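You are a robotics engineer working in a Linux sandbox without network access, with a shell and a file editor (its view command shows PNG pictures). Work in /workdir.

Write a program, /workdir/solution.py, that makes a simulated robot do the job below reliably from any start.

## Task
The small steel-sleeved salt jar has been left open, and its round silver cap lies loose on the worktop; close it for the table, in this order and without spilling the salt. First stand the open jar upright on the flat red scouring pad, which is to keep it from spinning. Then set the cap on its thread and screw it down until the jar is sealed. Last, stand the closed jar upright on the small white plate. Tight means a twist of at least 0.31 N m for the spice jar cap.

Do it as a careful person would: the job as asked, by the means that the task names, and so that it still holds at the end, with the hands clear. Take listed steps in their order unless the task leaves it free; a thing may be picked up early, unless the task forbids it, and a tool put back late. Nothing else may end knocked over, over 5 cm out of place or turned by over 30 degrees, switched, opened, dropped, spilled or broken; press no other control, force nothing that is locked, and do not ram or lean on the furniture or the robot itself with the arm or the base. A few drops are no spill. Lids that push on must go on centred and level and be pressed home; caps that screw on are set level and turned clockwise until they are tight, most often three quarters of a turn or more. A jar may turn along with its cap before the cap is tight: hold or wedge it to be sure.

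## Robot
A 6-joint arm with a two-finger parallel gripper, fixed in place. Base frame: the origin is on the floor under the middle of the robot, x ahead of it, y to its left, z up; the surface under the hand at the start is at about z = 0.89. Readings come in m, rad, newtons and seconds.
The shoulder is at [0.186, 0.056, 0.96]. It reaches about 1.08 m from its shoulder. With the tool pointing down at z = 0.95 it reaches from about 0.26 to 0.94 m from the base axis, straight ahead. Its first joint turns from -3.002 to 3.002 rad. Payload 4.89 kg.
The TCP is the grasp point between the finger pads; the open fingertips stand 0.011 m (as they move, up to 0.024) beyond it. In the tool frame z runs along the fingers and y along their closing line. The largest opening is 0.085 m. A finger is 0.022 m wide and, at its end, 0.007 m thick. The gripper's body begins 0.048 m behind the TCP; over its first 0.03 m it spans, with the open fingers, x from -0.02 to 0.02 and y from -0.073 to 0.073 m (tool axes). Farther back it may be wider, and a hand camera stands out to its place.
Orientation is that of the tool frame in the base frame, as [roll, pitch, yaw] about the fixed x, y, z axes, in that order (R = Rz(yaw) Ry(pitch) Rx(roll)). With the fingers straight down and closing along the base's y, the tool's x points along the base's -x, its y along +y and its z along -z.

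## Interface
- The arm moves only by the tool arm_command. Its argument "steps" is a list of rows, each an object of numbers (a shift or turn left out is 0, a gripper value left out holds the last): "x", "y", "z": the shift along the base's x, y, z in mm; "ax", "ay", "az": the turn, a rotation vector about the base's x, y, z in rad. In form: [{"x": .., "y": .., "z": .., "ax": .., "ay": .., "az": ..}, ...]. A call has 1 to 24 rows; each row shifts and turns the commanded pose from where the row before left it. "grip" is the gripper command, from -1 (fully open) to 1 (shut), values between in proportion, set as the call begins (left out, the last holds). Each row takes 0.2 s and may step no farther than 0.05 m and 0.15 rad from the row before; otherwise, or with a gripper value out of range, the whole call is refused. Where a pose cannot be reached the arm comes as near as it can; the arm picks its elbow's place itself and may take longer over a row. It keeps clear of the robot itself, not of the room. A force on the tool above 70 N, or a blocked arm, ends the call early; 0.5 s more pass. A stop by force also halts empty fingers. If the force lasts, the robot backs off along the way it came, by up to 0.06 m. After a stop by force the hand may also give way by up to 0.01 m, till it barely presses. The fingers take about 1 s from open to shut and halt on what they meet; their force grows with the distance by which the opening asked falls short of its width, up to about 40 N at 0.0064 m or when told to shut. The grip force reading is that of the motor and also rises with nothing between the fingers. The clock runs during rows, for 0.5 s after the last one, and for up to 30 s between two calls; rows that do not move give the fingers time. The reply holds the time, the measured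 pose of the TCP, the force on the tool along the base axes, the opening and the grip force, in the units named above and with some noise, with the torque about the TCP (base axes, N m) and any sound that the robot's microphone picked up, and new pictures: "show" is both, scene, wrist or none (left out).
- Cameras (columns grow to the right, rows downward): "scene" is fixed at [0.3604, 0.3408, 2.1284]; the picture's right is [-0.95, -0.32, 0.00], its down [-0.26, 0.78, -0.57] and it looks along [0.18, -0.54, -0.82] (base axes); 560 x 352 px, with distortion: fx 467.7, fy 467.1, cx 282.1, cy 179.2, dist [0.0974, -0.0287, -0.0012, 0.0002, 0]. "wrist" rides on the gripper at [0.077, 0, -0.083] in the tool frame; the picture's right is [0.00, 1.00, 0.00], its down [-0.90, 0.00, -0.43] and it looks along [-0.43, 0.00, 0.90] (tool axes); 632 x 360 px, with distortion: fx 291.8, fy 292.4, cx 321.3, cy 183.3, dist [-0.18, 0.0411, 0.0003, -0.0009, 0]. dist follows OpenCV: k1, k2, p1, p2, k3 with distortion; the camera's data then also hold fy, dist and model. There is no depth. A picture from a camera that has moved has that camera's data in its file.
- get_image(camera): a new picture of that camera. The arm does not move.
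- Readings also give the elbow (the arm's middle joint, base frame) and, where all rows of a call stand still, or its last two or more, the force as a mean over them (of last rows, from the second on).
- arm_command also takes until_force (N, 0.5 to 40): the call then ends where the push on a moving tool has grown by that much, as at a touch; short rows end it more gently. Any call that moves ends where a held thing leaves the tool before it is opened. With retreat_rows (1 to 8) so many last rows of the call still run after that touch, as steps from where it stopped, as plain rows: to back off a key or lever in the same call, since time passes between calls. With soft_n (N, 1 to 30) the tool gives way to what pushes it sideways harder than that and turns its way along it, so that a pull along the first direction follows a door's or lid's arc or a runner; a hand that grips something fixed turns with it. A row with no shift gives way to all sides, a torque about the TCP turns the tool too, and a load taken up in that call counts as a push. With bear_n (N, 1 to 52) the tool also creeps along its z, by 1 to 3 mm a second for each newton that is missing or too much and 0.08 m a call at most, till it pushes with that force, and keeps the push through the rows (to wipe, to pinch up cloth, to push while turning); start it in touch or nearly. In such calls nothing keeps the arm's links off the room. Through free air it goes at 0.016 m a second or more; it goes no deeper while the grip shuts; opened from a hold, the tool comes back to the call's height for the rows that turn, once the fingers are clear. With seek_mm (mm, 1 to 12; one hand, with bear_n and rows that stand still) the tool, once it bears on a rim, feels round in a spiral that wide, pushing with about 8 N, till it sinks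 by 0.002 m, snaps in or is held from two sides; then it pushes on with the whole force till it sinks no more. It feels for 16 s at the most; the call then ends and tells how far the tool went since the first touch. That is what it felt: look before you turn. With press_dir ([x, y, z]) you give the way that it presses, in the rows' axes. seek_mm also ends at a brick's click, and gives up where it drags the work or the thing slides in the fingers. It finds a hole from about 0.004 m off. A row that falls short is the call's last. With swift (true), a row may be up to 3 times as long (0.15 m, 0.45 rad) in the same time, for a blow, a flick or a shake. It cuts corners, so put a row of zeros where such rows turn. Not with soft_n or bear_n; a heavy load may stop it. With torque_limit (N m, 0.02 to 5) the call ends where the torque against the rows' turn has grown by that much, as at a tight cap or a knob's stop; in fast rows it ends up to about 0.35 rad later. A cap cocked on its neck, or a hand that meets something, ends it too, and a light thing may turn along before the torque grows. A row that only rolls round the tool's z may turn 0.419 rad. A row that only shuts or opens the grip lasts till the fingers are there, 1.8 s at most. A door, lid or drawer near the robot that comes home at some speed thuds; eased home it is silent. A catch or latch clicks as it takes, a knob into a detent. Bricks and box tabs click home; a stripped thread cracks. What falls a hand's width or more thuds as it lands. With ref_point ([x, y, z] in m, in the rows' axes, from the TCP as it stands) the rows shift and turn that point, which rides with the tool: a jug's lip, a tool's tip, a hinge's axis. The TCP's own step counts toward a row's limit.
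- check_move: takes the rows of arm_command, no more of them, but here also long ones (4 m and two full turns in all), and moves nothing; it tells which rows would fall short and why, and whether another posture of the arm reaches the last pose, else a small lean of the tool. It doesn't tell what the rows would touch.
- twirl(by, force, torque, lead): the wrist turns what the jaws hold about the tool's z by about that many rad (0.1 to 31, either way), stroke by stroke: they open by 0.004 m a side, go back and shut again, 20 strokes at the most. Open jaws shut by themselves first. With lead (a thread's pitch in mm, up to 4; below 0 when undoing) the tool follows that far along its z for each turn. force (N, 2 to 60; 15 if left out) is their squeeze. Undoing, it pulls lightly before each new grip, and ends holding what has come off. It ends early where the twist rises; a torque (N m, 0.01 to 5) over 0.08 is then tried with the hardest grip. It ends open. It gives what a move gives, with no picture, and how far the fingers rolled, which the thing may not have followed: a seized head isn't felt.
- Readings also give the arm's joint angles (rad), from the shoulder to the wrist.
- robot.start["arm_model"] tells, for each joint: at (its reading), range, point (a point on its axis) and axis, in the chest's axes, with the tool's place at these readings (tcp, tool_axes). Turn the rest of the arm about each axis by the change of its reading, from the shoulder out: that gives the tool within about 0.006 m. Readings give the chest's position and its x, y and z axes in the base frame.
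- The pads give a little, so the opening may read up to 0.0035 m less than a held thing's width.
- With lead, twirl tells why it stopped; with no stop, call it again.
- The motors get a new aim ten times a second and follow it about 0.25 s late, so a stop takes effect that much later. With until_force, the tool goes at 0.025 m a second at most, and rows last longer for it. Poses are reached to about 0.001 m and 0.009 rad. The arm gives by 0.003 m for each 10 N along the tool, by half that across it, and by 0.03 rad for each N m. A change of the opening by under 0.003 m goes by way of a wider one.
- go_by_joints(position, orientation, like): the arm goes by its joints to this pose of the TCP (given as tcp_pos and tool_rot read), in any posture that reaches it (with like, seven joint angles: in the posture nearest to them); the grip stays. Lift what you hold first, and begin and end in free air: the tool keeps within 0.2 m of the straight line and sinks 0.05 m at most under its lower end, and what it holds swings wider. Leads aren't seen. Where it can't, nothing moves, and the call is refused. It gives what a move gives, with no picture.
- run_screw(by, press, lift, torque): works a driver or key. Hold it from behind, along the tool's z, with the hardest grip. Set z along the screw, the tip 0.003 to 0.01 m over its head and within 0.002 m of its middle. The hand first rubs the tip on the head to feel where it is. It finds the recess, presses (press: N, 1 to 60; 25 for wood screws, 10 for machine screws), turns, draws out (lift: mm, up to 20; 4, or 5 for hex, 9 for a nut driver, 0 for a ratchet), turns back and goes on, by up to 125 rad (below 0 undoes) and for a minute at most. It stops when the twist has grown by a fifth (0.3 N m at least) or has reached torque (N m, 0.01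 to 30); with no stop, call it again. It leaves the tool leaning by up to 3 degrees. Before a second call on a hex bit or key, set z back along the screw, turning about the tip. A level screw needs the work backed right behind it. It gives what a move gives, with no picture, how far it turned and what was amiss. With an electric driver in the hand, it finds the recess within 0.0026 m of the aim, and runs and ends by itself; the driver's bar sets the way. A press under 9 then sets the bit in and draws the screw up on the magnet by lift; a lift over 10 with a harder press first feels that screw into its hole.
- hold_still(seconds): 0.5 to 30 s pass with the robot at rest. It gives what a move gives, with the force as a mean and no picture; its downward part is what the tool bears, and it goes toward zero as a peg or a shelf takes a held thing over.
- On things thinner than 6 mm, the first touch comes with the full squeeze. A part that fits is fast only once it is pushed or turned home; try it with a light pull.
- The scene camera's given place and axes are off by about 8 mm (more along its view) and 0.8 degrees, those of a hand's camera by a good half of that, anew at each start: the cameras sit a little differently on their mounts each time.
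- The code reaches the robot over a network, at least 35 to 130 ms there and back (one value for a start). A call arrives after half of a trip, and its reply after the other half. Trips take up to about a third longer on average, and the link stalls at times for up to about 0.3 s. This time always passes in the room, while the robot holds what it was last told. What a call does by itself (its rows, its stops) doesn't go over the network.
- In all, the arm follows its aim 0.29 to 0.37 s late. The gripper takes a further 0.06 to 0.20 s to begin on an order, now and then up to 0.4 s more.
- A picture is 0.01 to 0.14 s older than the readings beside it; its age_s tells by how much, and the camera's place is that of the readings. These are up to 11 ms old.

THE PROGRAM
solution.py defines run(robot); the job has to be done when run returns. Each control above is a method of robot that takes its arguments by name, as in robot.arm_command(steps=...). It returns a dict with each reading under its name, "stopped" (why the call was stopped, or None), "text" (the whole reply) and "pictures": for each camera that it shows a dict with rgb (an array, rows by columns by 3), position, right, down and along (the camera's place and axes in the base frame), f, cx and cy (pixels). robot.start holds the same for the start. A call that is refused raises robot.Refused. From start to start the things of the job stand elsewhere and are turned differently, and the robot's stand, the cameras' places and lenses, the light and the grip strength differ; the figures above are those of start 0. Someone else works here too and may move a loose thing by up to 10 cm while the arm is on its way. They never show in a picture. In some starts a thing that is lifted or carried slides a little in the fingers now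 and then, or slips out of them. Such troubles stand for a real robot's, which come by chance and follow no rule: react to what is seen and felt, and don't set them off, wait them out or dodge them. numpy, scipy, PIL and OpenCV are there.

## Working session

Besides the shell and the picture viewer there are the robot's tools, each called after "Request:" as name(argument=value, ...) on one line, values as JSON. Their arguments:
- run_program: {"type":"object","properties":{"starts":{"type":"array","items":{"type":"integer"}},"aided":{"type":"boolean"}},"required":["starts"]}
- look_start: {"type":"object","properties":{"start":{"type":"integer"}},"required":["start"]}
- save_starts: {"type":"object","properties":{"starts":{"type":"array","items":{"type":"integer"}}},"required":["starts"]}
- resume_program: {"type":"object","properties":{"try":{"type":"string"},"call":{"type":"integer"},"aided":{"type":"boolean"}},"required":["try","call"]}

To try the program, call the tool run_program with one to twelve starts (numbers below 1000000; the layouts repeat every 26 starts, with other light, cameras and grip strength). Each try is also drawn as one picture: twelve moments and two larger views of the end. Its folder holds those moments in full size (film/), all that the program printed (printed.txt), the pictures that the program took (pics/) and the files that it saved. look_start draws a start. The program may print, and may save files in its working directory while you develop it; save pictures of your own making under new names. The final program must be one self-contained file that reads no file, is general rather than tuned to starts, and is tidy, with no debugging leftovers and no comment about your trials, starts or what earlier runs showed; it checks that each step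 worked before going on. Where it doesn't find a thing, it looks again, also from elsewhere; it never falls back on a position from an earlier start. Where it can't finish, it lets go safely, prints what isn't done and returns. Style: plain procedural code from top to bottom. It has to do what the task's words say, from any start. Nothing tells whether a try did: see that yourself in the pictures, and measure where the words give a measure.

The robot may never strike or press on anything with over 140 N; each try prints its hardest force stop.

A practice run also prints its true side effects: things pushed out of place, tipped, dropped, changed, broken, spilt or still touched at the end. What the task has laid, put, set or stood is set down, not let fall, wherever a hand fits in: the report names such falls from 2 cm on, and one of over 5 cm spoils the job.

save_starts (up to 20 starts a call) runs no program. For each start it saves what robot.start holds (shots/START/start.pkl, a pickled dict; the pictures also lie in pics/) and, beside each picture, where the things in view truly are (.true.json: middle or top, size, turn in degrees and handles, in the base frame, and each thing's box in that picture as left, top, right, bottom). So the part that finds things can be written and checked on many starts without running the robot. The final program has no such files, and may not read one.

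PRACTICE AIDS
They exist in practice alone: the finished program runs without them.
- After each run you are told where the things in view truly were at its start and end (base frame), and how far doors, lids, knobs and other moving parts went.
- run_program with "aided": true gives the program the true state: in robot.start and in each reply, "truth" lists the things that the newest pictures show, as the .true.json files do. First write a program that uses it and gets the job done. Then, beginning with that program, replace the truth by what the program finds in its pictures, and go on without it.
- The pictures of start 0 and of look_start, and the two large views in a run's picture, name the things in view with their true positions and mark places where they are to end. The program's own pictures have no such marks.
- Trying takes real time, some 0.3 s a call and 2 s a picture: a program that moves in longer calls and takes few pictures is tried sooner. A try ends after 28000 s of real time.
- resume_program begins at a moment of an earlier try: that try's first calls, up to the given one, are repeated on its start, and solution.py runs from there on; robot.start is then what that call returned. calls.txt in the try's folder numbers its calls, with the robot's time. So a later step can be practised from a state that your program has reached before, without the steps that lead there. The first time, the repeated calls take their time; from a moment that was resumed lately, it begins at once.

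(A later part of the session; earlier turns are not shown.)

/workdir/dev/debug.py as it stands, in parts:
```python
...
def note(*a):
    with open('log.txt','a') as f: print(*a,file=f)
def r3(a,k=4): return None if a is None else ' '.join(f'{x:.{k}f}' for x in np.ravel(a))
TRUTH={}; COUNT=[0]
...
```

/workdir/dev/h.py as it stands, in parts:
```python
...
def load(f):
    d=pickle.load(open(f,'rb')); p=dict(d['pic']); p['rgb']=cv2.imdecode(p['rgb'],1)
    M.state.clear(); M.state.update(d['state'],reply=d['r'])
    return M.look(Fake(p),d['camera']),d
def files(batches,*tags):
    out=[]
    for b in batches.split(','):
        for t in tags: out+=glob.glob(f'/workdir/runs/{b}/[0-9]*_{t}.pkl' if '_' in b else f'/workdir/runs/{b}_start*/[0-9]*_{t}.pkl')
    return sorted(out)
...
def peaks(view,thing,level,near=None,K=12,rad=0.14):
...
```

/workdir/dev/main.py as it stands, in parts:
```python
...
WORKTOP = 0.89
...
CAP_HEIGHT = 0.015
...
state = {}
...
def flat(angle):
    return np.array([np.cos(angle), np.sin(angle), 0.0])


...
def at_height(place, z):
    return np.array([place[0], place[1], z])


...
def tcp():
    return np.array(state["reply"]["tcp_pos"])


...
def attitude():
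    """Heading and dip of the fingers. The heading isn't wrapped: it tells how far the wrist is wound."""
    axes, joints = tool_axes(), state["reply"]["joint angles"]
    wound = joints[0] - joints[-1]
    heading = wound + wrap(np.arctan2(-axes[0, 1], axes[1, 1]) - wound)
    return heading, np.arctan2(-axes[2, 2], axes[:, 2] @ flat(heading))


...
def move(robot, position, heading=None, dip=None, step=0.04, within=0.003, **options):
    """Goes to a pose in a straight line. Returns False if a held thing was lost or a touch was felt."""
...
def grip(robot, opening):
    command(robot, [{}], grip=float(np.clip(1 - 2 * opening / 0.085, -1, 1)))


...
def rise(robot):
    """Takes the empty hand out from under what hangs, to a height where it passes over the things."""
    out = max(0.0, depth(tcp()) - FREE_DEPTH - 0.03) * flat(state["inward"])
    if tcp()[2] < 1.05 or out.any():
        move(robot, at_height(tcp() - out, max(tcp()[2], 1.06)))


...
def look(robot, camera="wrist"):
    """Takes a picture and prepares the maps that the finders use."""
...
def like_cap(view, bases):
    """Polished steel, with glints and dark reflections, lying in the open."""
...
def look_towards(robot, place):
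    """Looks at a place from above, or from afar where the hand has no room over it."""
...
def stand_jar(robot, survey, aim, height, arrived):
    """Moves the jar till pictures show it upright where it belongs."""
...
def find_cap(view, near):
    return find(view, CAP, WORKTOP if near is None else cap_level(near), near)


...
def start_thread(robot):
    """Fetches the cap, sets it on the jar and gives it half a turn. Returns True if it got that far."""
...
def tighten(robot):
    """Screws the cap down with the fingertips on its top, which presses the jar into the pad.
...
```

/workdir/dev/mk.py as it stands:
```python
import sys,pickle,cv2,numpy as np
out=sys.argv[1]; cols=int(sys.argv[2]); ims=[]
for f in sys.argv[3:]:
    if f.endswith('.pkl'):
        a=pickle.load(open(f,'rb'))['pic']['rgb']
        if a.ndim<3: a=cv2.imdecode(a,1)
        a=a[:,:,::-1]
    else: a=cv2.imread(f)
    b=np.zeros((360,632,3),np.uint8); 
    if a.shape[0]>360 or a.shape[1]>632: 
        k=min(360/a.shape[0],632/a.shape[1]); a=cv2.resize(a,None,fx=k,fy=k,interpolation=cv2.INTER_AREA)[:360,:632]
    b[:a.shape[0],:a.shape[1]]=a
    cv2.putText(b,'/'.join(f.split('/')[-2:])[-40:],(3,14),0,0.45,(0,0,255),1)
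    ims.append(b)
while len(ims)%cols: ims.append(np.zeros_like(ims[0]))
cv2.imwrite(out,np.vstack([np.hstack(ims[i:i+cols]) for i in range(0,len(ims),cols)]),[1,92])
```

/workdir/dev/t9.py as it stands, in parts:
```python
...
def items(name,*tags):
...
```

```bash
cd /workdir; python3 dev/sum.py 021; python3 dev/clr.py 021 2>&1 | tail -1; cd dev; python3 clr.py 021
```

```text
021_start26 t=201.5 pics=47 ang=260.0 Gj Gc TQ17 TQ3 Gj
021_start27 t=194.5 pics=44 ang=260.0 Gj Gc TQ17 TQ3 Gj
021_start28 t=199.3 pics=45 ang=261.0 Gj Gc TQ17 TQ3 Gj
021_start29 t=211.4 pics=47 ang=260.0 Gj Gc TQ17 TQ3 Gj
021_start30 t=211.6 pics=50 ang=260.0 Gj Gc TQ17 TQ3 Gj touch@35 Gj
021_start31 t=217.2 pics=44 ang=261.0 Gj Gc TQ18 TQ3 Gj
021_start32 t=213.0 pics=47 ang=260.0 Gj Gc TQ17 TQ3 Gj
021_start33 t=205.2 pics=45 ang=259.0 Gj Gc TQ17 TQ3 Gj
021_start34 t=186.6 pics=43 ang=256.0 Gj Gc TQ16 TQ3 Gj
021_start36 t=188.5 pics=43 ang=261.0 Gj slid4@22 Gc TQ17 TQ3 pad moved 6mm@pic32 Gj
021_start39 t=189.3 pics=43 ang=259.0 Gj Gc TQ17 TQ3 Gj
021_start42 t=190.4 pics=43 ang=260.0 Gj Gc TQ17 TQ3 Gj
42 1 bring_cap/w2/la0 | 10 press_and_turn/w2/wt0 | 11 tighten/w2/wt0 | 11 tighten/w2/nt0
26 19 take_jar/w2/mug | 23 carry/w2/mug
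27 18 take_jar/w2/mug | 21 carry/w2/mug
28 17 take_jar/w2/mug | 20 carry/w2/mug
29 8 take_jar/w2/mug | 12 carry/w2/mug
30 -1 bring_cap/w2/wt0 | 3 tighten/w2/wt0 | 4 start_thread/w2/wt0 | 5 press_and_turn/w2/wt0
31 8 take_jar/w2/mug | 12 carry/w2/mug
32 15 take_jar/w2/mug | 19 carry/w2/mug
34 5 take_jar/fing/pcorn | 11 carry/box/rg | 12 carry/fing/pcorn | 12 set_down/box/rg
36 2 tighten/w2/cg | 3 start_thread/w2/cg | 3 bring_cap/w2/cg | 3 press_and_turn/w2/cg
39 27 take_jar/w2/mug | 30 carry/w2/mug
42 1 bring_cap/w2/la0 | 10 press_and_turn/w2/wt0 | 11 tighten/w2/wt0 | 11 tighten/w2/nt0
```

```bash
cd /workdir; grep -n -B14 -A32 'pic 35' runs/021_start30/log.txt | cut -c1-175
```

```text
157-143.7 take_jar.m n2 | 0.6186 -0.1508 1.0215 | -0.373 0.735 | F -0.3 -0.4 0.2 Tz 0.0 w 0.0614 g 0.1 q7 -0.124 
158-  pic 32 take_jar wrist
159-     find JAR 0.7108 -0.1877 0.8990 fit 0.83
160-145.4 take_jar.m n4 | 0.6642 -0.1692 0.9733 | -0.365 0.726 | F 0.1 -0.4 0.0 Tz -0.02 w 0.0614 g 0.0 q7 -0.119 
161-  pic 33 take_jar wrist
162-     find JAR 0.7074 -0.1856 0.8990 fit 0.72
163-147.3 take_jar.m n5 | 0.6984 -0.1825 0.9634 | -0.364 0.735 | F -0.2 -0.3 0.3 Tz 0.01 w 0.0614 g 0.1 q7 -0.11 
164-  pic 34 take_jar wrist
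165-     find JAR 0.7086 -0.1863 0.8990 fit 0.56
166-149.9 take_jar.g n1 | 0.6984 -0.1825 0.9634 | -0.364 0.735 | F 0.0 -1.2 0.0 Tz -0.01 w 0.0485 g 26.8 q7 -0.11 
167-151.6 carry.m n5 | 0.7000 -0.1821 0.9849 | -0.364 0.735 | F -0.4 0.5 -2.0 Tz 0.0 w 0.0485 g 26.6 q7 -0.108 
168-    T jar 0.714 -0.187 0.969 -80.0 0
169-    T pad 0.752 -0.187 0.895 165.0 0
170-    T cap 0.714 -0.187 1.024 2.0 0
171:  pic 35 carry wrist
172-     find_held JAR 0.0109 0.0000 -0.0644 fit 0.71
173-153.6 carry.m n10 | 0.6826 -0.1991 0.9853 | -0.365 0.733 | F 0.3 -0.5 1.3 Tz -0.02 w 0.0501 g 0.5 q7 -0.143 stopped in row 5: the force on the tool changed by as much as w
174-154.9 back_off.g n1 | 0.6827 -0.1990 0.9843 | -0.365 0.733 | F 0.5 0.3 0.0 Tz -0.02 w 0.0661 g 0.1 q7 -0.143 
175-156.2 back_off.m n3 | 0.6410 -0.1823 1.0073 | -0.363 0.733 | F -0.2 0.6 0.3 Tz 0.01 w 0.0661 g 0.1 q7 -0.157 
176-157.5 back_off.m n3 | 0.6121 -0.1731 1.0618 | -0.365 0.733 | F 0.5 1.2 -0.1 Tz 0.0 w 0.0661 g 0.0 q7 -0.173 
177-160.2 look_towards.m n10 | 0.3848 -0.4045 1.1205 | -0.900 1.414 | F 0.1 0.4 -0.1 Tz 0.03 w 0.0661 g 0.1 q7 -0.272 
178-    T jar 0.695 -0.204 0.947 -82.0 0
179-    T pad 0.750 -0.189 0.894 166.0 0
180-    T cap 0.695 -0.204 1.003 0.0 0
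181-  pic 36 look_towards wrist
182-     find PLATE 0.4283 -0.4618 0.8900 fit 0.72
183-162.9 sight_jar.m n9 | 0.5359 -0.1529 1.0583 | -0.316 0.875 | F -0.8 -0.4 -0.6 Tz 0.03 w 0.0661 g 0.1 q7 -0.309 
184-  pic 37 sight_jar wrist
185-     find JAR 0.6973 -0.2045 0.8990 fit 0.67
186-     clear_heading  -0.4850 
187-164.2 take_jar.g n1 | 0.5358 -0.1531 1.0583 | -0.314 0.875 | F -0.3 -0.2 -0.7 Tz -0.05 w 0.0607 g 0.0 q7 -0.309 
188-165.7 take_jar.m n4 | 0.6100 -0.1588 1.0229 | -0.482 0.733 | F -0.3 0.2 -0.8 Tz -0.01 w 0.0607 g 0.1 q7 -0.035 
189-166.8 take_jar.m n2 | 0.6080 -0.1577 1.0209 | -0.482 0.731 | F -0.4 -0.5 -0.8 Tz 0.02 w 0.0607 g 0.1 q7 -0.035 
190-  pic 38 take_jar wrist
191-     find JAR 0.6938 -0.2027 0.8990 fit 0.78
192-168.4 take_jar.m n4 | 0.6497 -0.1783 0.9731 | -0.489 0.733 | F -0.1 -0.1 -0.5 Tz 0.02 w 0.0607 g 0.2 q7 -0.026 
193-  pic 39 take_jar wrist
194-     find JAR 0.6919 -0.2019 0.8990 fit 0.66
195-170.4 take_jar.m n5 | 0.6847 -0.1990 0.9623 | -0.482 0.735 | F 0.9 0.5 0.4 Tz -0.03 w 0.0607 g 0.1 q7 -0.03 
196-  pic 40 take_jar wrist
197-     find JAR 0.6925 -0.2022 0.8990 fit 0.60
198-172.7 take_jar.g n1 | 0.6848 -0.1989 0.9625 | -0.480 0.735 | F -0.8 -0.3 -0.2 Tz 0.06 w 0.0492 g 26.8 q7 -0.03 
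199-174.4 carry.m n5 | 0.6852 -0.1990 0.9836 | -0.482 0.735 | F 0.4 0.6 -1.9 Tz 0.02 w 0.0492 g 26.5 q7 -0.03 
200-    T jar 0.696 -0.204 0.968 -82.0 0
201-    T pad 0.750 -0.189 0.895 166.0 0
202-    T cap 0.696 -0.205 1.024 0.0 0
203-  pic 41 carry wrist
```

```bash
cd /workdir; cat > dev/mv.py <<'E'
import sys,glob,numpy as np,json
for d in sorted(glob.glob('/workdir/runs/*_start*')):
    try: L=open(d+'/log.txt').read().split('\n')
    except: continue
    first={}; got=set(); out=[]
    for l in L:
        p=l.split()
        if len(p)<2: continue
        if p[0]=='T' and p[1] in('jar','cap') and p[1] not in got:
            try: v=np.array([float(p[2]),float(p[3])])
            except: continue
            first.setdefault(p[1],v)
            if np.linalg.norm(v-first[p[1]])>0.005: out.append((p[1],first[p[1]],v)); first[p[1]]=v
        if p[1]=='take_jar.g' and float(l.split(' g ')[1].split()[0])>10: got.add('jar')
        if p[1]=='take_cap.g' and float(l.split(' g ')[1].split()[0])>10: got.add('cap')
    if out and d.split('/')[-1]>='015': print(d,out[:2])
E
python3 dev/mv.py | cut -c1-250; ls runs | wc -l
```

```text
/workdir/runs/017_start0 [('jar', array([ 0.706, -0.354]), array([ 0.712, -0.354])), ('cap', array([ 0.705, -0.303]), array([ 0.712, -0.354]))]
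/workdir/runs/018_start0 [('cap', array([ 0.705, -0.303]), array([ 0.705, -0.354])), ('cap', array([ 0.705, -0.354]), array([ 0.713, -0.355]))]
/workdir/runs/019_start0 [('cap', array([ 0.705, -0.303]), array([ 0.706, -0.354])), ('jar', array([ 0.706, -0.354]), array([ 0.709, -0.359]))]
70
```

```bash
cd /workdir; cat dev/mkexp.py; ls *.py dev/e*.py; cat exp*.py 2>/dev/null | head -60; grep -n -E 'bring_cap|take_cap' runs/021_start27/log.txt | cut -c1-110; head -c 600 runs/021_start27/calls.txt; grep -n ' 1[01][0-9]\.' runs/021_start27/calls.txt | cut -c1-120 | head -30
```

```text
import sys,pickle,numpy as np
d=pickle.load(open(sys.argv[1],'rb'))
st={k:(v.tolist() if isinstance(v,np.ndarray) else None if v is None else float(v)) for k,v in d['state'].items()}
src=open('/workdir/dev/main.py').read()+open('/workdir/dev/debug.py').read()
src+=f"\nST={st!r}\n"+open(sys.argv[2]).read()+'''
def run(robot):
    robot=Spy(robot); state.update({k:np.array(v) if isinstance(v,list) else v for k,v in ST.items()},reply=robot.start)
    try: exp(robot)
    except Exception: print(traceback.format_exc()[-1200:])
'''
open('/workdir/solution.py','w').write(src)
dev/e1.py
dev/e2.py
dev/e3.py
dev/e4.py
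dev/e5.py
dev/e6.py
dev/e7.py
dev/ed.py
solution.py
109:84.7 take_cap.g n1 | 0.5208 -0.1262 1.1205 | -0.259 1.555 | F 0.0 -0.9 1.0 Tz 0.0 w 0.0656 g 0.0 q7 -0.291
110:87.5 take_cap.m n10 | 0.5407 -0.1291 1.0492 | -1.243 1.571 | F 0.5 0.5 0.1 Tz -0.01 w 0.0656 g 0.0 q7 0.70
111:  pic 27 take_cap wrist
113:89.4 take_cap.m n4 | 0.5397 -0.1309 0.9554 | -1.241 1.571 | F 1.1 -0.3 -0.8 Tz -0.01 w 0.0656 g 0.0 q7 0.7
114:  pic 28 take_cap wrist
116:92.5 take_cap.m n4 | 0.5396 -0.1305 0.9134 | -1.232 1.571 | F 0.3 0.2 0.0 Tz -0.02 w 0.0656 g 0.0 q7 0.693
117:94.8 take_cap.g n1 | 0.5396 -0.1305 0.9136 | -1.232 1.571 | F 0.1 -0.3 -0.3 Tz 0.01 w 0.0504 g 27.9 q7 0.6
118:95.9 bring_cap.m n2 | 0.5394 -0.1305 0.9335 | -1.232 1.571 | F -0.2 0.0 0.2 Tz -0.01 w 0.0504 g 27.4 q7 0.
119:97.1 bring_cap.m n2 | 0.5413 -0.1358 0.9331 | -1.233 1.571 | F -0.1 0.6 0.2 Tz -0.05 w 0.0504 g 28.0 q7 0.
120:99.1 bring_cap.m n6 | 0.5423 -0.1358 1.0353 | -1.233 1.571 | F -0.1 -0.3 0.6 Tz 0.03 w 0.0504 g 27.4 q7 0.
121:104.7 bring_cap.m n24 | 0.5975 -0.2437 1.0353 | 1.569 1.571 | F 0.4 0.8 -0.8 Tz -0.02 w 0.0504 g 27.6 q7 -
122:105.7 bring_cap.m n1 | 0.5976 -0.2437 1.0353 | 1.569 1.571 | F 0.4 0.8 0.4 Tz -0.01 w 0.0504 g 27.6 q7 -2.
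124:  pic 29 bring_cap wrist
127:107.6 bring_cap.m n4 | 0.5976 -0.2974 1.0361 | 1.569 1.571 | F 1.1 -0.3 0.6 Tz 0.01 w 0.0504 g 27.7 q7 -2.
128:108.8 bring_cap.m n2 | 0.5987 -0.2968 1.0299 | 1.569 1.571 | F -0.1 -0.5 0.5 Tz -0.02 w 0.0504 g 28.1 q7 -
1 2.8 s arm_command
2 3.0 s get_image
3 3.5 s get_image
4 6.1 s arm_command
5 6.2 s get_image
6 6.5 s get_image
7 9.8 s arm_command
8 9.9 s get_image
9 13.2 s arm_command
10 13.3 s get_image
11 17.0 s arm_command
12 17.1 s get_image
13 17.9 s get_image
14 22.4 s arm_command
15 22.5 s get_image
16 24.6 s arm_command
17 24.6 s get_image
18 27.3 s arm_command
19 27.4 s get_image
20 29.6 s arm_command
21 29.7 s get_image
22 31.3 s arm_command
23 33.1 s arm_command
24 33.2 s get_image
25 35.1 s arm_command
26 35.1 s get_image
27 37.5 s arm_command
28 37.6 s get_image
29 40.4 s arm_command
30 42.3 s68:68 104.7 s arm_command
69:69 105.7 s arm_command
70:70 105.7 s get_image
71:71 107.6 s arm_command
72:72 108.8 s arm_command
73:73 111.2 s arm_command
74:74 116.9 s arm_command
75:75 118.7 s arm_command
```

```bash
cd /workdir; cat > dev/x1.py <<'E'
def exp(robot):
    jar=state['jar']; h=attitude()[0]
    move(robot, at_height(jar+D*flat(h),tcp()[2]))
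    grip(robot,0.053)
    grip(robot,0.066)
    rise(robot)
    look_towards(robot,jar)
    look(robot,'scene')
    print({k:(v['centre'],v['tilt']) for k,v in TRUTH.items() if k in('jar','cap')})
E
(echo D=0.035; cat dev/x1.py) > /tmp/x.py; python3 dev/mkexp.py runs/021_start27/29_bring_cap.pkl /tmp/x.py
```

```text
(no output)
```

Request:
resume_program(try="021_start27", call=70, aided=true)

```text
start 27: the program ran to its end; ended at 115 s after 7 calls; force stops 0; side effects: shaker/cap tipped; picture: runs/022_start27/film.png
truly, at the start (base frame, m): rock salt jar middle [0.907, -0.091, 0.938], turned 92.0 degrees; scouring pad middle [0.598, -0.296, 0.895], turned 175.0 degrees; side plate middle [0.414, -0.532, 0.9], turned -15.0 degrees
truly, at the end (base frame, m): rock salt jar middle [0.598, -0.296, 0.947], turned 75.0 degrees; scouring pad middle [0.598, -0.296, 0.894], turned 175.0 degrees; side plate middle [0.414, -0.532, 0.9], turned -15.0 degrees; spice jar cap middle [0.62, -0.188, 0.897], turned -167.0 degrees; wooden spatula middle [0.795, -0.295, 1.285], turned -38.0 degrees; wide turner middle [0.796, -0.244, 1.32], turned -38.0 degrees; narrow turner middle [0.794, -0.199, 1.327], turned -38.0 degrees; serving spoon middle [0.796, -0.151, 1.323], turned -38.0 degrees; palm scrubber middle [0.786, -0.332, 1.36], turned -150.0 degrees; ladle middle [0.793, -0.114, 1.326], turned -38.0 degrees; palm scrubber middle [0.804, -0.363, 1.352], turned -150.0 degrees; mug middle [0.63, 0.07, 0.937], turned 110.0 degrees; cotton glove middle [0.785, -0.434, 1.342], its own corners [[0.731, -0.384, 1.339], [0.747, -0.415, 1.267], [0.822, -0.476, 1.265], [0.811, -0.447, 1.436]], 22% lying open; cotton glove middle [0.817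, -0.43, 1.342], its own corners [[0.78, -0.388, 1.265], [0.791, -0.417, 1.436], [0.871, -0.48, 1.339], [0.855, -0.449, 1.267]], 23% lying open; pepper mill head middle [0.94, -0.238, 1.053], turned to 0.0 degrees (shut 0.0, open 360.0); rubber glove middle [0.79, -0.549, 1.285], its own corners [[0.722, -0.511, 1.217], [0.725, -0.53, 1.226], [0.849, -0.584, 1.149], [0.825, -0.557, 1.449]], 15% lying open
truly, parts that move: pepper mill head turns from 0 (shut) to 360 (open) degrees: 0 at the start, 0 to 0 on the way, 0 at the end; sesame mill head turns from 0 (shut) to 360 (open) degrees: -0 at the start, -0 to -0 on the way, -0 at the end
{'jar': ([0.598, -0.296, 0.947], 0), 'cap': ([0.62, -0.188, 0.897], 180)}
```

```bash
cd /workdir; (echo D=0.024; cat dev/x1.py) > /tmp/x.py; python3 dev/mkexp.py runs/021_start27/29_bring_cap.pkl /tmp/x.py
```

```text
(no output)
```

Request:
resume_program(try="021_start27", call=70, aided=true)

```text
start 27: the program ran to its end; ended at 115 s after 7 calls; force stops 0; side effects: shaker/cap tipped; picture: runs/023_start27/film.png
truly, at the start (base frame, m): rock salt jar middle [0.907, -0.091, 0.938], turned 92.0 degrees; scouring pad middle [0.598, -0.296, 0.895], turned 175.0 degrees; side plate middle [0.414, -0.532, 0.9], turned -15.0 degrees
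truly, at the end (base frame, m): rock salt jar middle [0.598, -0.296, 0.947], turned 75.0 degrees; scouring pad middle [0.598, -0.296, 0.894], turned 175.0 degrees; side plate middle [0.414, -0.532, 0.9], turned -15.0 degrees; spice jar cap middle [0.594, -0.226, 0.902], turned -64.0 degrees; wooden spatula middle [0.795, -0.295, 1.285], turned -38.0 degrees; wide turner middle [0.796, -0.244, 1.32], turned -38.0 degrees; narrow turner middle [0.794, -0.199, 1.327], turned -38.0 degrees; serving spoon middle [0.796, -0.151, 1.323], turned -38.0 degrees; palm scrubber middle [0.786, -0.332, 1.36], turned -150.0 degrees; ladle middle [0.793, -0.114, 1.326], turned -38.0 degrees; palm scrubber middle [0.804, -0.363, 1.352], turned -150.0 degrees; mug middle [0.63, 0.07, 0.937], turned 110.0 degrees; cotton glove middle [0.785, -0.434, 1.342], its own corners [[0.731, -0.384, 1.339], [0.747, -0.415, 1.267], [0.822, -0.476, 1.265], [0.811, -0.447, 1.436]], 22% lying open; cotton glove middle [0.817, -0.43, 1.342], its own corners [[0.78, -0.388, 1.265], [0.791, -0.417, 1.436], [0.871, -0.48, 1.339], [0.855, -0.449, 1.267]], 23% lying open; pepper mill head middle [0.94, -0.238, 1.053], turned to 0.0 degrees (shut 0.0, open 360.0); sesame mill head middle [0.94, -0.306, 1.053], turned to -0.0 degrees (shut 0.0, open 360.0)
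truly, parts that move: pepper mill head turns from 0 (shut) to 360 (open) degrees: 0 at the start, 0 to 0 on the way, 0 at the end; sesame mill head turns from 0 (shut) to 360 (open) degrees: -0 at the start, -0 to -0 on the way, -0 at the end
{'jar': ([0.598, -0.296, 0.947], 0), 'cap': ([0.594, -0.226, 0.902], 169)}
```

```bash
cd /workdir; (echo D=0.052; cat dev/x1.py) > /tmp/x.py; python3 dev/mkexp.py runs/021_start27/29_bring_cap.pkl /tmp/x.py
```

```text
(no output)
```

Request:
resume_program(try="021_start27", call=70, aided=true)

```text
start 27: the program ran to its end; ended at 115 s after 7 calls; force stops 0; side effects: none; picture: runs/024_start27/film.png
truly, at the start (base frame, m): rock salt jar middle [0.907, -0.091, 0.938], turned 92.0 degrees; scouring pad middle [0.598, -0.296, 0.895], turned 175.0 degrees; side plate middle [0.414, -0.532, 0.9], turned -15.0 degrees
truly, at the end (base frame, m): rock salt jar middle [0.598, -0.296, 0.947], turned 75.0 degrees; scouring pad middle [0.598, -0.296, 0.894], turned 175.0 degrees; side plate middle [0.414, -0.532, 0.9], turned -15.0 degrees; spice jar cap middle [0.599, -0.233, 0.903], turned 73.0 degrees; wooden spatula middle [0.795, -0.295, 1.285], turned -38.0 degrees; wide turner middle [0.796, -0.244, 1.32], turned -38.0 degrees; narrow turner middle [0.794, -0.199, 1.327], turned -38.0 degrees; serving spoon middle [0.796, -0.151, 1.323], turned -38.0 degrees; palm scrubber middle [0.786, -0.332, 1.36], turned -150.0 degrees; ladle middle [0.793, -0.114, 1.326], turned -38.0 degrees; palm scrubber middle [0.804, -0.363, 1.352], turned -150.0 degrees; mug middle [0.63, 0.07, 0.937], turned 110.0 degrees; cotton glove middle [0.785, -0.434, 1.342], its own corners [[0.731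, -0.384, 1.339], [0.747, -0.415, 1.267], [0.822, -0.476, 1.265], [0.811, -0.447, 1.436]], 22% lying open; cotton glove middle [0.817, -0.43, 1.342], its own corners [[0.78, -0.388, 1.265], [0.791, -0.417, 1.436], [0.871, -0.48, 1.339], [0.855, -0.449, 1.267]], 23% lying open; pepper mill head middle [0.94, -0.238, 1.053], turned to 0.0 degrees (shut 0.0, open 360.0); rubber glove middle [0.79, -0.549, 1.285], its own corners [[0.722, -0.511, 1.217], [0.725, -0.53, 1.226], [0.849, -0.584, 1.149], [0.825, -0.557, 1.449]], 15% lying open
truly, parts that move: pepper mill head turns from 0 (shut) to 360 (open) degrees: 0 at the start, 0 to 0 on the way, 0 at the end; sesame mill head turns from 0 (shut) to 360 (open) degrees: -0 at the start, -0 to -0 on the way, -0 at the end
{'jar': ([0.598, -0.296, 0.947], 0), 'cap': ([0.599, -0.233, 0.903], 14)}
```

```bash
cd /workdir/dev; python3 mk.py /tmp/a.jpg 2 ../runs/022_start27/01_*.pkl ../runs/024_start27/01_*.pkl; python3 - <<'E'
from h import *
for f in files('022_start27,023_start27,024_start27','look_towards'):
    v,d=load(f); c=np.array(d['T']['cap']['centre'])
    print(c,M.find_cap(v,c),[(b.round(3),round(x,2),M.like_cap(v,b[None])) for b,x in peaks(v,M.CAP,M.WORKTOP,c,K=2)])
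E
```

```text
[ 0.62  -0.188  0.897] None [(array([ 0.625, -0.186,  0.89 ]), np.float32(0.68), array([0.])), (array([ 0.6  , -0.298,  0.89 ]), np.float32(0.49), array([0.]))]
[ 0.594 -0.226  0.902] None [(array([ 0.599, -0.226,  0.89 ]), np.float32(0.67), array([0.])), (array([ 0.6  , -0.298,  0.89 ]), np.float32(0.51), array([0.]))]
[ 0.599 -0.233  0.903] [ 0.60184692 -0.2338507   0.89      ] [(array([ 0.602, -0.234,  0.89 ]), np.float32(0.58), array([1.])), (array([ 0.6  , -0.298,  0.89 ]), np.float32(0.49), array([0.]))]
```

View /tmp/a.jpg

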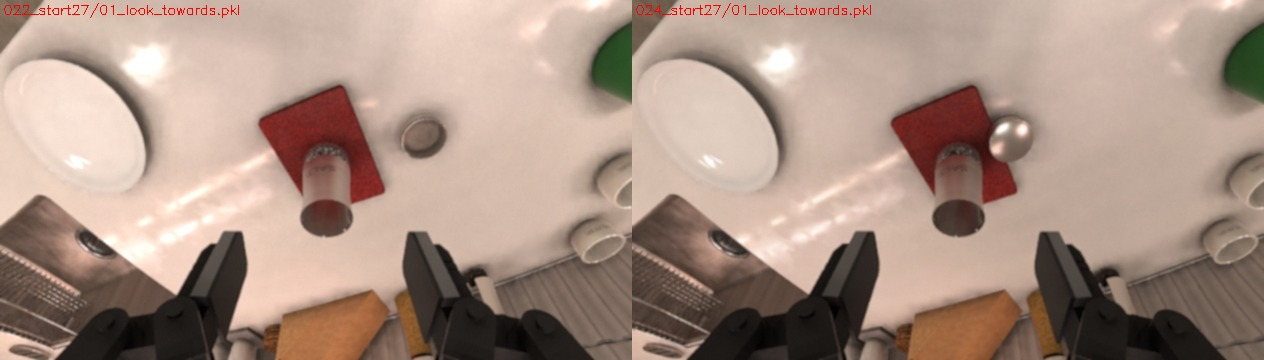

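```bash
cd /workdir; cat > dev/x2.py <<'E'
def exp(robot):
    jar=state['jar']; h=attitude()[0]
    move(robot, at_height(jar+D*flat(h+A),tcp()[2]))
    grip(robot,0.053)
    state['cap']=tcp()
    grip(robot,0.066)
    for _ in range(4):
        stand_jar(robot, survey_pad, aim_at_pad, WORKTOP + CAP_HEIGHT + 0.009, on_pad)
        if start_thread(robot) and tighten(robot): print('tight'); break
    rise(robot); look(robot,'scene')
E
(echo 'D=0.052;A=0'; cat dev/x2.py) > /tmp/x.py; python3 dev/mkexp.py runs/021_start27/29_bring_cap.pkl /tmp/x.py
```

```text
(no output)
```

Request:
resume_program(try="021_start27", call=70, aided=true)

```text
start 27: the program ran to its end; ended at 210 s after 53 calls; force stops 0; side effects: none; picture: runs/025_start27/film.png
truly, at the start (base frame, m): rock salt jar middle [0.907, -0.091, 0.938], turned 92.0 degrees; scouring pad middle [0.598, -0.296, 0.895], turned 175.0 degrees; side plate middle [0.414, -0.532, 0.9], turned -15.0 degrees
truly, at the end (base frame, m): rock salt jar middle [0.6, -0.301, 0.947], turned 70.0 degrees; scouring pad middle [0.598, -0.3, 0.894], turned 174.0 degrees; side plate middle [0.414, -0.532, 0.9], turned -15.0 degrees; spice jar cap middle [0.6, -0.301, 1.003], turned 177.0 degrees; wooden spatula middle [0.795, -0.295, 1.285], turned -38.0 degrees; wide turner middle [0.796, -0.244, 1.32], turned -38.0 degrees; narrow turner middle [0.794, -0.199, 1.327], turned -38.0 degrees; palm scrubber middle [0.786, -0.332, 1.36], turned -150.0 degrees; palm scrubber middle [0.804, -0.363, 1.352], turned -150.0 degrees; sesame mill head middle [0.94, -0.306, 1.053], turned to -0.0 degrees (shut 0.0, open 360.0); pepper mill head middle [0.94, -0.238, 1.053], turned to 0.0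 degrees (shut 0.0, open 360.0); serving spoon middle [0.796, -0.151, 1.323], turned -38.0 degrees; cotton glove middle [0.785, -0.434, 1.342], its own corners [[0.731, -0.384, 1.339], [0.747, -0.415, 1.267], [0.822, -0.476, 1.265], [0.811, -0.447, 1.436]], 22% lying open; sesame mill middle [0.94, -0.306, 0.959], turned -90.0 degrees; spice jar cap middle [0.933, -0.183, 0.994], turned -90.0 degrees; ladle middle [0.793, -0.114, 1.326], turned -38.0 degrees
truly, parts that move: pepper mill head turns from 0 (shut) to 360 (open) degrees: 0 at the start, 0 to 0 on the way, 0 at the end; sesame mill head turns from 0 (shut) to 360 (open) degrees: -0 at the start, -0 to -0 on the way, -0 at the end
tight
```

```bash
cd /workdir; cut -c1-165 runs/025_start27/log.txt | head -70
```

```text
106.9 exp.m n2 | 0.5983 -0.2442 1.0351 | 1.569 1.571 | F -0.6 -0.2 -0.2 Tz 0.02 w 0.0502 g 27.8 q7 -2.224 
108.1 exp.g n1 | 0.5982 -0.2442 1.0351 | 1.569 1.571 | F -0.5 0.3 0.0 Tz -0.03 w 0.0528 g 0.2 q7 -2.224  heard: thud
109.3 exp.g n1 | 0.5982 -0.2442 1.0351 | 1.569 1.571 | F 0.2 0.5 -0.3 Tz -0.01 w 0.0661 g 0.2 q7 -2.224 
110.5 rise.m n2 | 0.5982 -0.2442 1.0607 | 1.569 1.571 | F -0.3 0.9 0.2 Tz 0.02 w 0.0661 g 0.1 q7 -2.224 
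115.0 look_towards.m n19 | 0.5150 -0.2516 1.1196 | -0.504 1.351 | F 0.5 -0.4 -0.3 Tz 0.0 w 0.0661 g 0.1 q7 -0.284 
    T jar 0.598 -0.296 0.947 75.0 0
    T pad 0.598 -0.296 0.894 175.0 0
    T plate 0.414 -0.532 0.900 -15.0 0
    T cap 0.599 -0.233 0.903 73.0 14
  pic 1 look_towards wrist
     find_pad  0.5981 -0.2963 3.0515 
117.2 sight_jar.m n5 | 0.4941 -0.2372 1.0603 | -0.502 0.873 | F 0.6 0.1 -0.3 Tz 0.0 w 0.0661 g 0.1 q7 -0.316 
  pic 2 sight_jar wrist
     find JAR 0.5984 -0.2963 0.8990 fit 0.77
     clear_heading  -0.5903 
119.5 look_towards.m n6 | 0.5320 -0.2145 1.1196 | -0.432 1.414 | F -0.6 -0.2 0.0 Tz 0.03 w 0.0661 g 0.1 q7 -0.274 
  pic 3 look_towards wrist
     find CAP 0.6014 -0.2349 0.8900 fit 0.55
120.8 take_cap.g n1 | 0.5320 -0.2146 1.1197 | -0.432 1.414 | F 0.6 0.2 0.2 Tz 0.01 w 0.0661 g 0.1 q7 -0.274 
123.8 take_cap.m n11 | 0.6017 -0.2353 1.0495 | -1.620 1.575 | F 0.4 -0.5 -0.2 Tz 0.02 w 0.0661 g 0.1 q7 0.979 
    T pcorn 0.933 -0.183 0.938 -90.0 0
  pic 4 take_cap wrist
     find CAP 0.5979 -0.2357 0.8900 fit 0.54
125.7 take_cap.m n4 | 0.5987 -0.2356 0.9550 | -1.618 1.575 | F 0.2 -0.2 0.4 Tz 0.0 w 0.0661 g 0.1 q7 0.974 
  pic 5 take_cap wrist
     find CAP 0.5980 -0.2329 0.8900 fit 0.50
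129.1 take_cap.m n4 | 0.5977 -0.2333 0.9128 | -1.618 1.571 | F 1.8 -0.5 0.6 Tz -0.02 w 0.0661 g 0.1 q7 0.981 
131.3 take_cap.g n1 | 0.5975 -0.2334 0.9130 | -1.620 1.566 | F 0.0 -0.2 -0.6 Tz 0.03 w 0.0498 g 28.3 q7 0.983 
132.5 bring_cap.m n2 | 0.5975 -0.2332 0.9331 | -1.620 1.566 | F -0.5 0.2 -0.6 Tz 0.01 w 0.0498 g 27.1 q7 0.983 
133.7 bring_cap.m n2 | 0.5975 -0.2333 0.9331 | -1.620 1.576 | F -0.3 -0.5 -0.4 Tz 0.03 w 0.0498 g 27.5 q7 0.977 
135.6 bring_cap.m n6 | 0.5960 -0.2339 1.0341 | -1.620 1.574 | F -0.1 -0.2 0.4 Tz 0.05 w 0.0498 g 27.6 q7 0.974 
141.2 bring_cap.m n24 | 0.5996 -0.2428 1.0342 | 1.217 1.568 | F -0.3 -0.1 -0.4 Tz -0.01 w 0.0498 g 27.8 q7 -1.869 
142.8 bring_cap.m n4 | 0.6000 -0.2436 1.0342 | 1.571 1.568 | F 0.3 0.8 -0.1 Tz 0.0 w 0.0498 g 27.6 q7 -2.224 
    T jar 0.598 -0.297 0.947 76.0 0
    T cap 0.600 -0.245 1.024 -104.0 14
  pic 6 bring_cap wrist
     find MOUTH 0.5987 -0.2967 0.8990 fit 0.86
     find_held CAP -0.0005 0.0000 -0.0230 fit 0.49
145.2 bring_cap.m n4 | 0.5985 -0.2958 1.0347 | 1.571 1.574 | F -0.4 0.5 -0.1 Tz 0.04 w 0.0498 g 28.2 q7 -2.292 
146.3 bring_cap.m n2 | 0.5990 -0.2969 1.0287 | 1.571 1.572 | F 0.6 0.3 -0.1 Tz 0.02 w 0.0498 g 28.1 q7 -2.293 
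148.8 start_thread.t n14 | 0.5992 -0.2972 1.0188 | 1.571 1.564 | F -0.2 0.4 6.1 Tz 0.0 w 0.0498 g 27.5 q7 -2.295 stopped in row 10: the force on the tool changed by 
154.6 start_thread n24 | 0.5988 -0.2970 1.0117 | -1.529 1.569 | F -1.2 0.4 7.2 Tz 0.04 w 0.0493 g 27.4 q7 0.806 
156.8 start_thread.g n1 | 0.5985 -0.2971 1.0120 | -1.529 1.576 | F -1.0 -0.5 0.3 Tz 0.0 w 0.0658 g 0.0 q7 0.803 
158.4 tighten.m n4 | 0.5993 -0.2973 1.0513 | -1.530 1.564 | F -0.2 0.3 0.3 Tz 0.01 w 0.0658 g 0.0 q7 0.808 
164.0 tighten.m n24 | 0.5992 -0.2978 1.0538 | 1.274 1.564 | F 0.2 -0.4 0.4 Tz -0.01 w 0.0658 g 0.1 q7 -2.0 
165.0 tighten.m n1 | 0.5991 -0.2978 1.0539 | 1.274 1.564 | F -0.6 -0.3 -0.2 Tz 0.01 w 0.0658 g 0.1 q7 -2.0 
    T jar 0.599 -0.295 0.947 74.0 0
    T pad 0.599 -0.296 0.894 175.0 0
    T cap 0.599 -0.295 1.006 80.0 0
  pic 7 tighten wrist
     find CAP 0.6000 -0.2940 0.9960 fit 0.75
167.2 tighten.g n1 | 0.5991 -0.2978 1.0539 | 1.274 1.564 | F -0.4 0.3 0.3 Tz -0.01 w 0.0299 g 0.1 q7 -2.0 
168.6 tighten.m n3 | 0.6005 -0.2940 1.0414 | 1.274 1.571 | F 0.3 0.1 0.8 Tz -0.02 w 0.0299 g 0.0 q7 -1.993 
170.5 tighten.t n12 | 0.5997 -0.2945 1.0360 | 1.274 1.571 | F -0.2 0.2 1.4 Tz 0.01 w 0.0299 g 0.6 q7 -1.993 stopped in row 7: the force on the tool changed by as muc
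172.9 press_and_turn n5 | 0.5995 -0.2944 1.0341 | 1.274 1.580 | F -1.6 2.2 43.9 Tz 0.02 w 0.0319 g 8.3 q7 -1.993 
178.6 press_and_turn n24 | 0.6004 -0.2955 1.0327 | -1.126 1.560 | F -0.3 -2.3 45.1 Tz 0.08 w 0.0319 g 7.1 q7 0.408 
180.1 tighten n3 | 0.5994 -0.2937 1.0403 | -1.130 1.575 | F -0.2 0.9 -0.3 Tz 0.0 w 0.0331 g 0.1 q7 0.412 stopped in row 3: the held thing left the tool; the commande
181.5 tighten n3 | 0.5992 -0.2932 1.0758 | -1.130 1.575 | F 0.3 0.2 0.6 Tz -0.01 w 0.0301 g 0.1 q7 0.412 
183.1 tighten.g n1 | 0.5992 -0.2932 1.0758 | -1.130 1.575 | F 1.4 -0.8 1.3 Tz 0.01 w 0.0659 g 0.0 q7 0.412 
184.4 tighten.m n3 | 0.5993 -0.2934 1.0539 | -1.130 1.575 | F 0.1 0.2 0.4 Tz 0.0 w 0.0659 g 0.1 q7 0.412 
189.6 tighten.m n22 | 0.5997 -0.2940 1.0546 | 1.271 1.567 | F -0.2 -0.8 -0.3 Tz 0.01 w 0.0665 g 0.0 q7 -1.99 
    T jar 0.600 -0.295 0.947 72.0 0
    T pad 0.599 -0.296 0.894 174.0 0
    T cap 0.600 -0.295 1.004 -58.0 0
  pic 8 tighten wrist
     find CAP 0.6011 -0.2952 0.9960 fit 0.78
191.7 tighten.g n1 | 0.5997 -0.2940 1.0546 | 1.269 1.567 | F -0.1 0.8 -0.2 Tz 0.0 w 0.0299 g 0.0 q7 -1.988 
193.1 tighten.m n3 | 0.6011 -0.2949 1.0411 | 1.271 1.569 | F -0.9 1.0 0.6 Tz 0.03 w 0.0299 g 0.0 q7 -1.99 
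195.2 tighten.t n12 | 0.6008 -0.2946 1.0341 | 1.271 1.569 | F -0.3 -0.5 1.1 Tz -0.02 w 0.0307 g 0.1 q7 -1.99 stopped in row 8: the force on the tool changed by as mu
197.7 press_and_turn n5 | 0.6016 -0.2955 1.0326 | 1.271 1.573 | F -1.4 2.7 44.3 Tz -0.02 w 0.0318 g 7.5 q7 -1.988 
```

```bash
cd /workdir; cat > dev/inject.py <<'E'

# ---- fault injection (dev only): beliefs are shifted once, as if the thing had been moved after it was seen
RNG=np.random.default_rng(); DONE=set()
def once(k):
    if k in DONE: return False
    DONE.add(k); return True
def kick(k,p,d,lo=0,hi=6.283):
    q=p+d*flat(state['inward']+RNG.uniform(lo,hi)); note('    INJECT',k,r3(p),'->',r3(q)); return q
_sj,_bc,_sp,_loc=sight_jar,bring_cap,survey_plate,locate
def sight_jar(robot):
    h=_sj(robot)
    if once('jar'):
        state['jar']=kick('jar',state['jar'],0.07,2.2,4.1)
    elif once('pad0'): state['pad']=kick('pad',state['pad'],0.1)
    return h
def bring_cap(robot,offset):
    if once('mouth'): state['jar']=kick('mouth',state['jar'],0.05)
    return _bc(robot,offset)
def survey_plate(robot):
    _sp(robot)
    if once('plate'): state['plate']=kick('plate',state['plate'],0.1)
def locate(robot,name,finder,*g):
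    p=_loc(robot,name,finder,*g)
    if name=='cap' and g and once('cap'): p=kick('cap',p,0.09)
    return p
E
cat dev/main.py dev/debug.py dev/inject.py > solution.py
```

```text
(no output)
```

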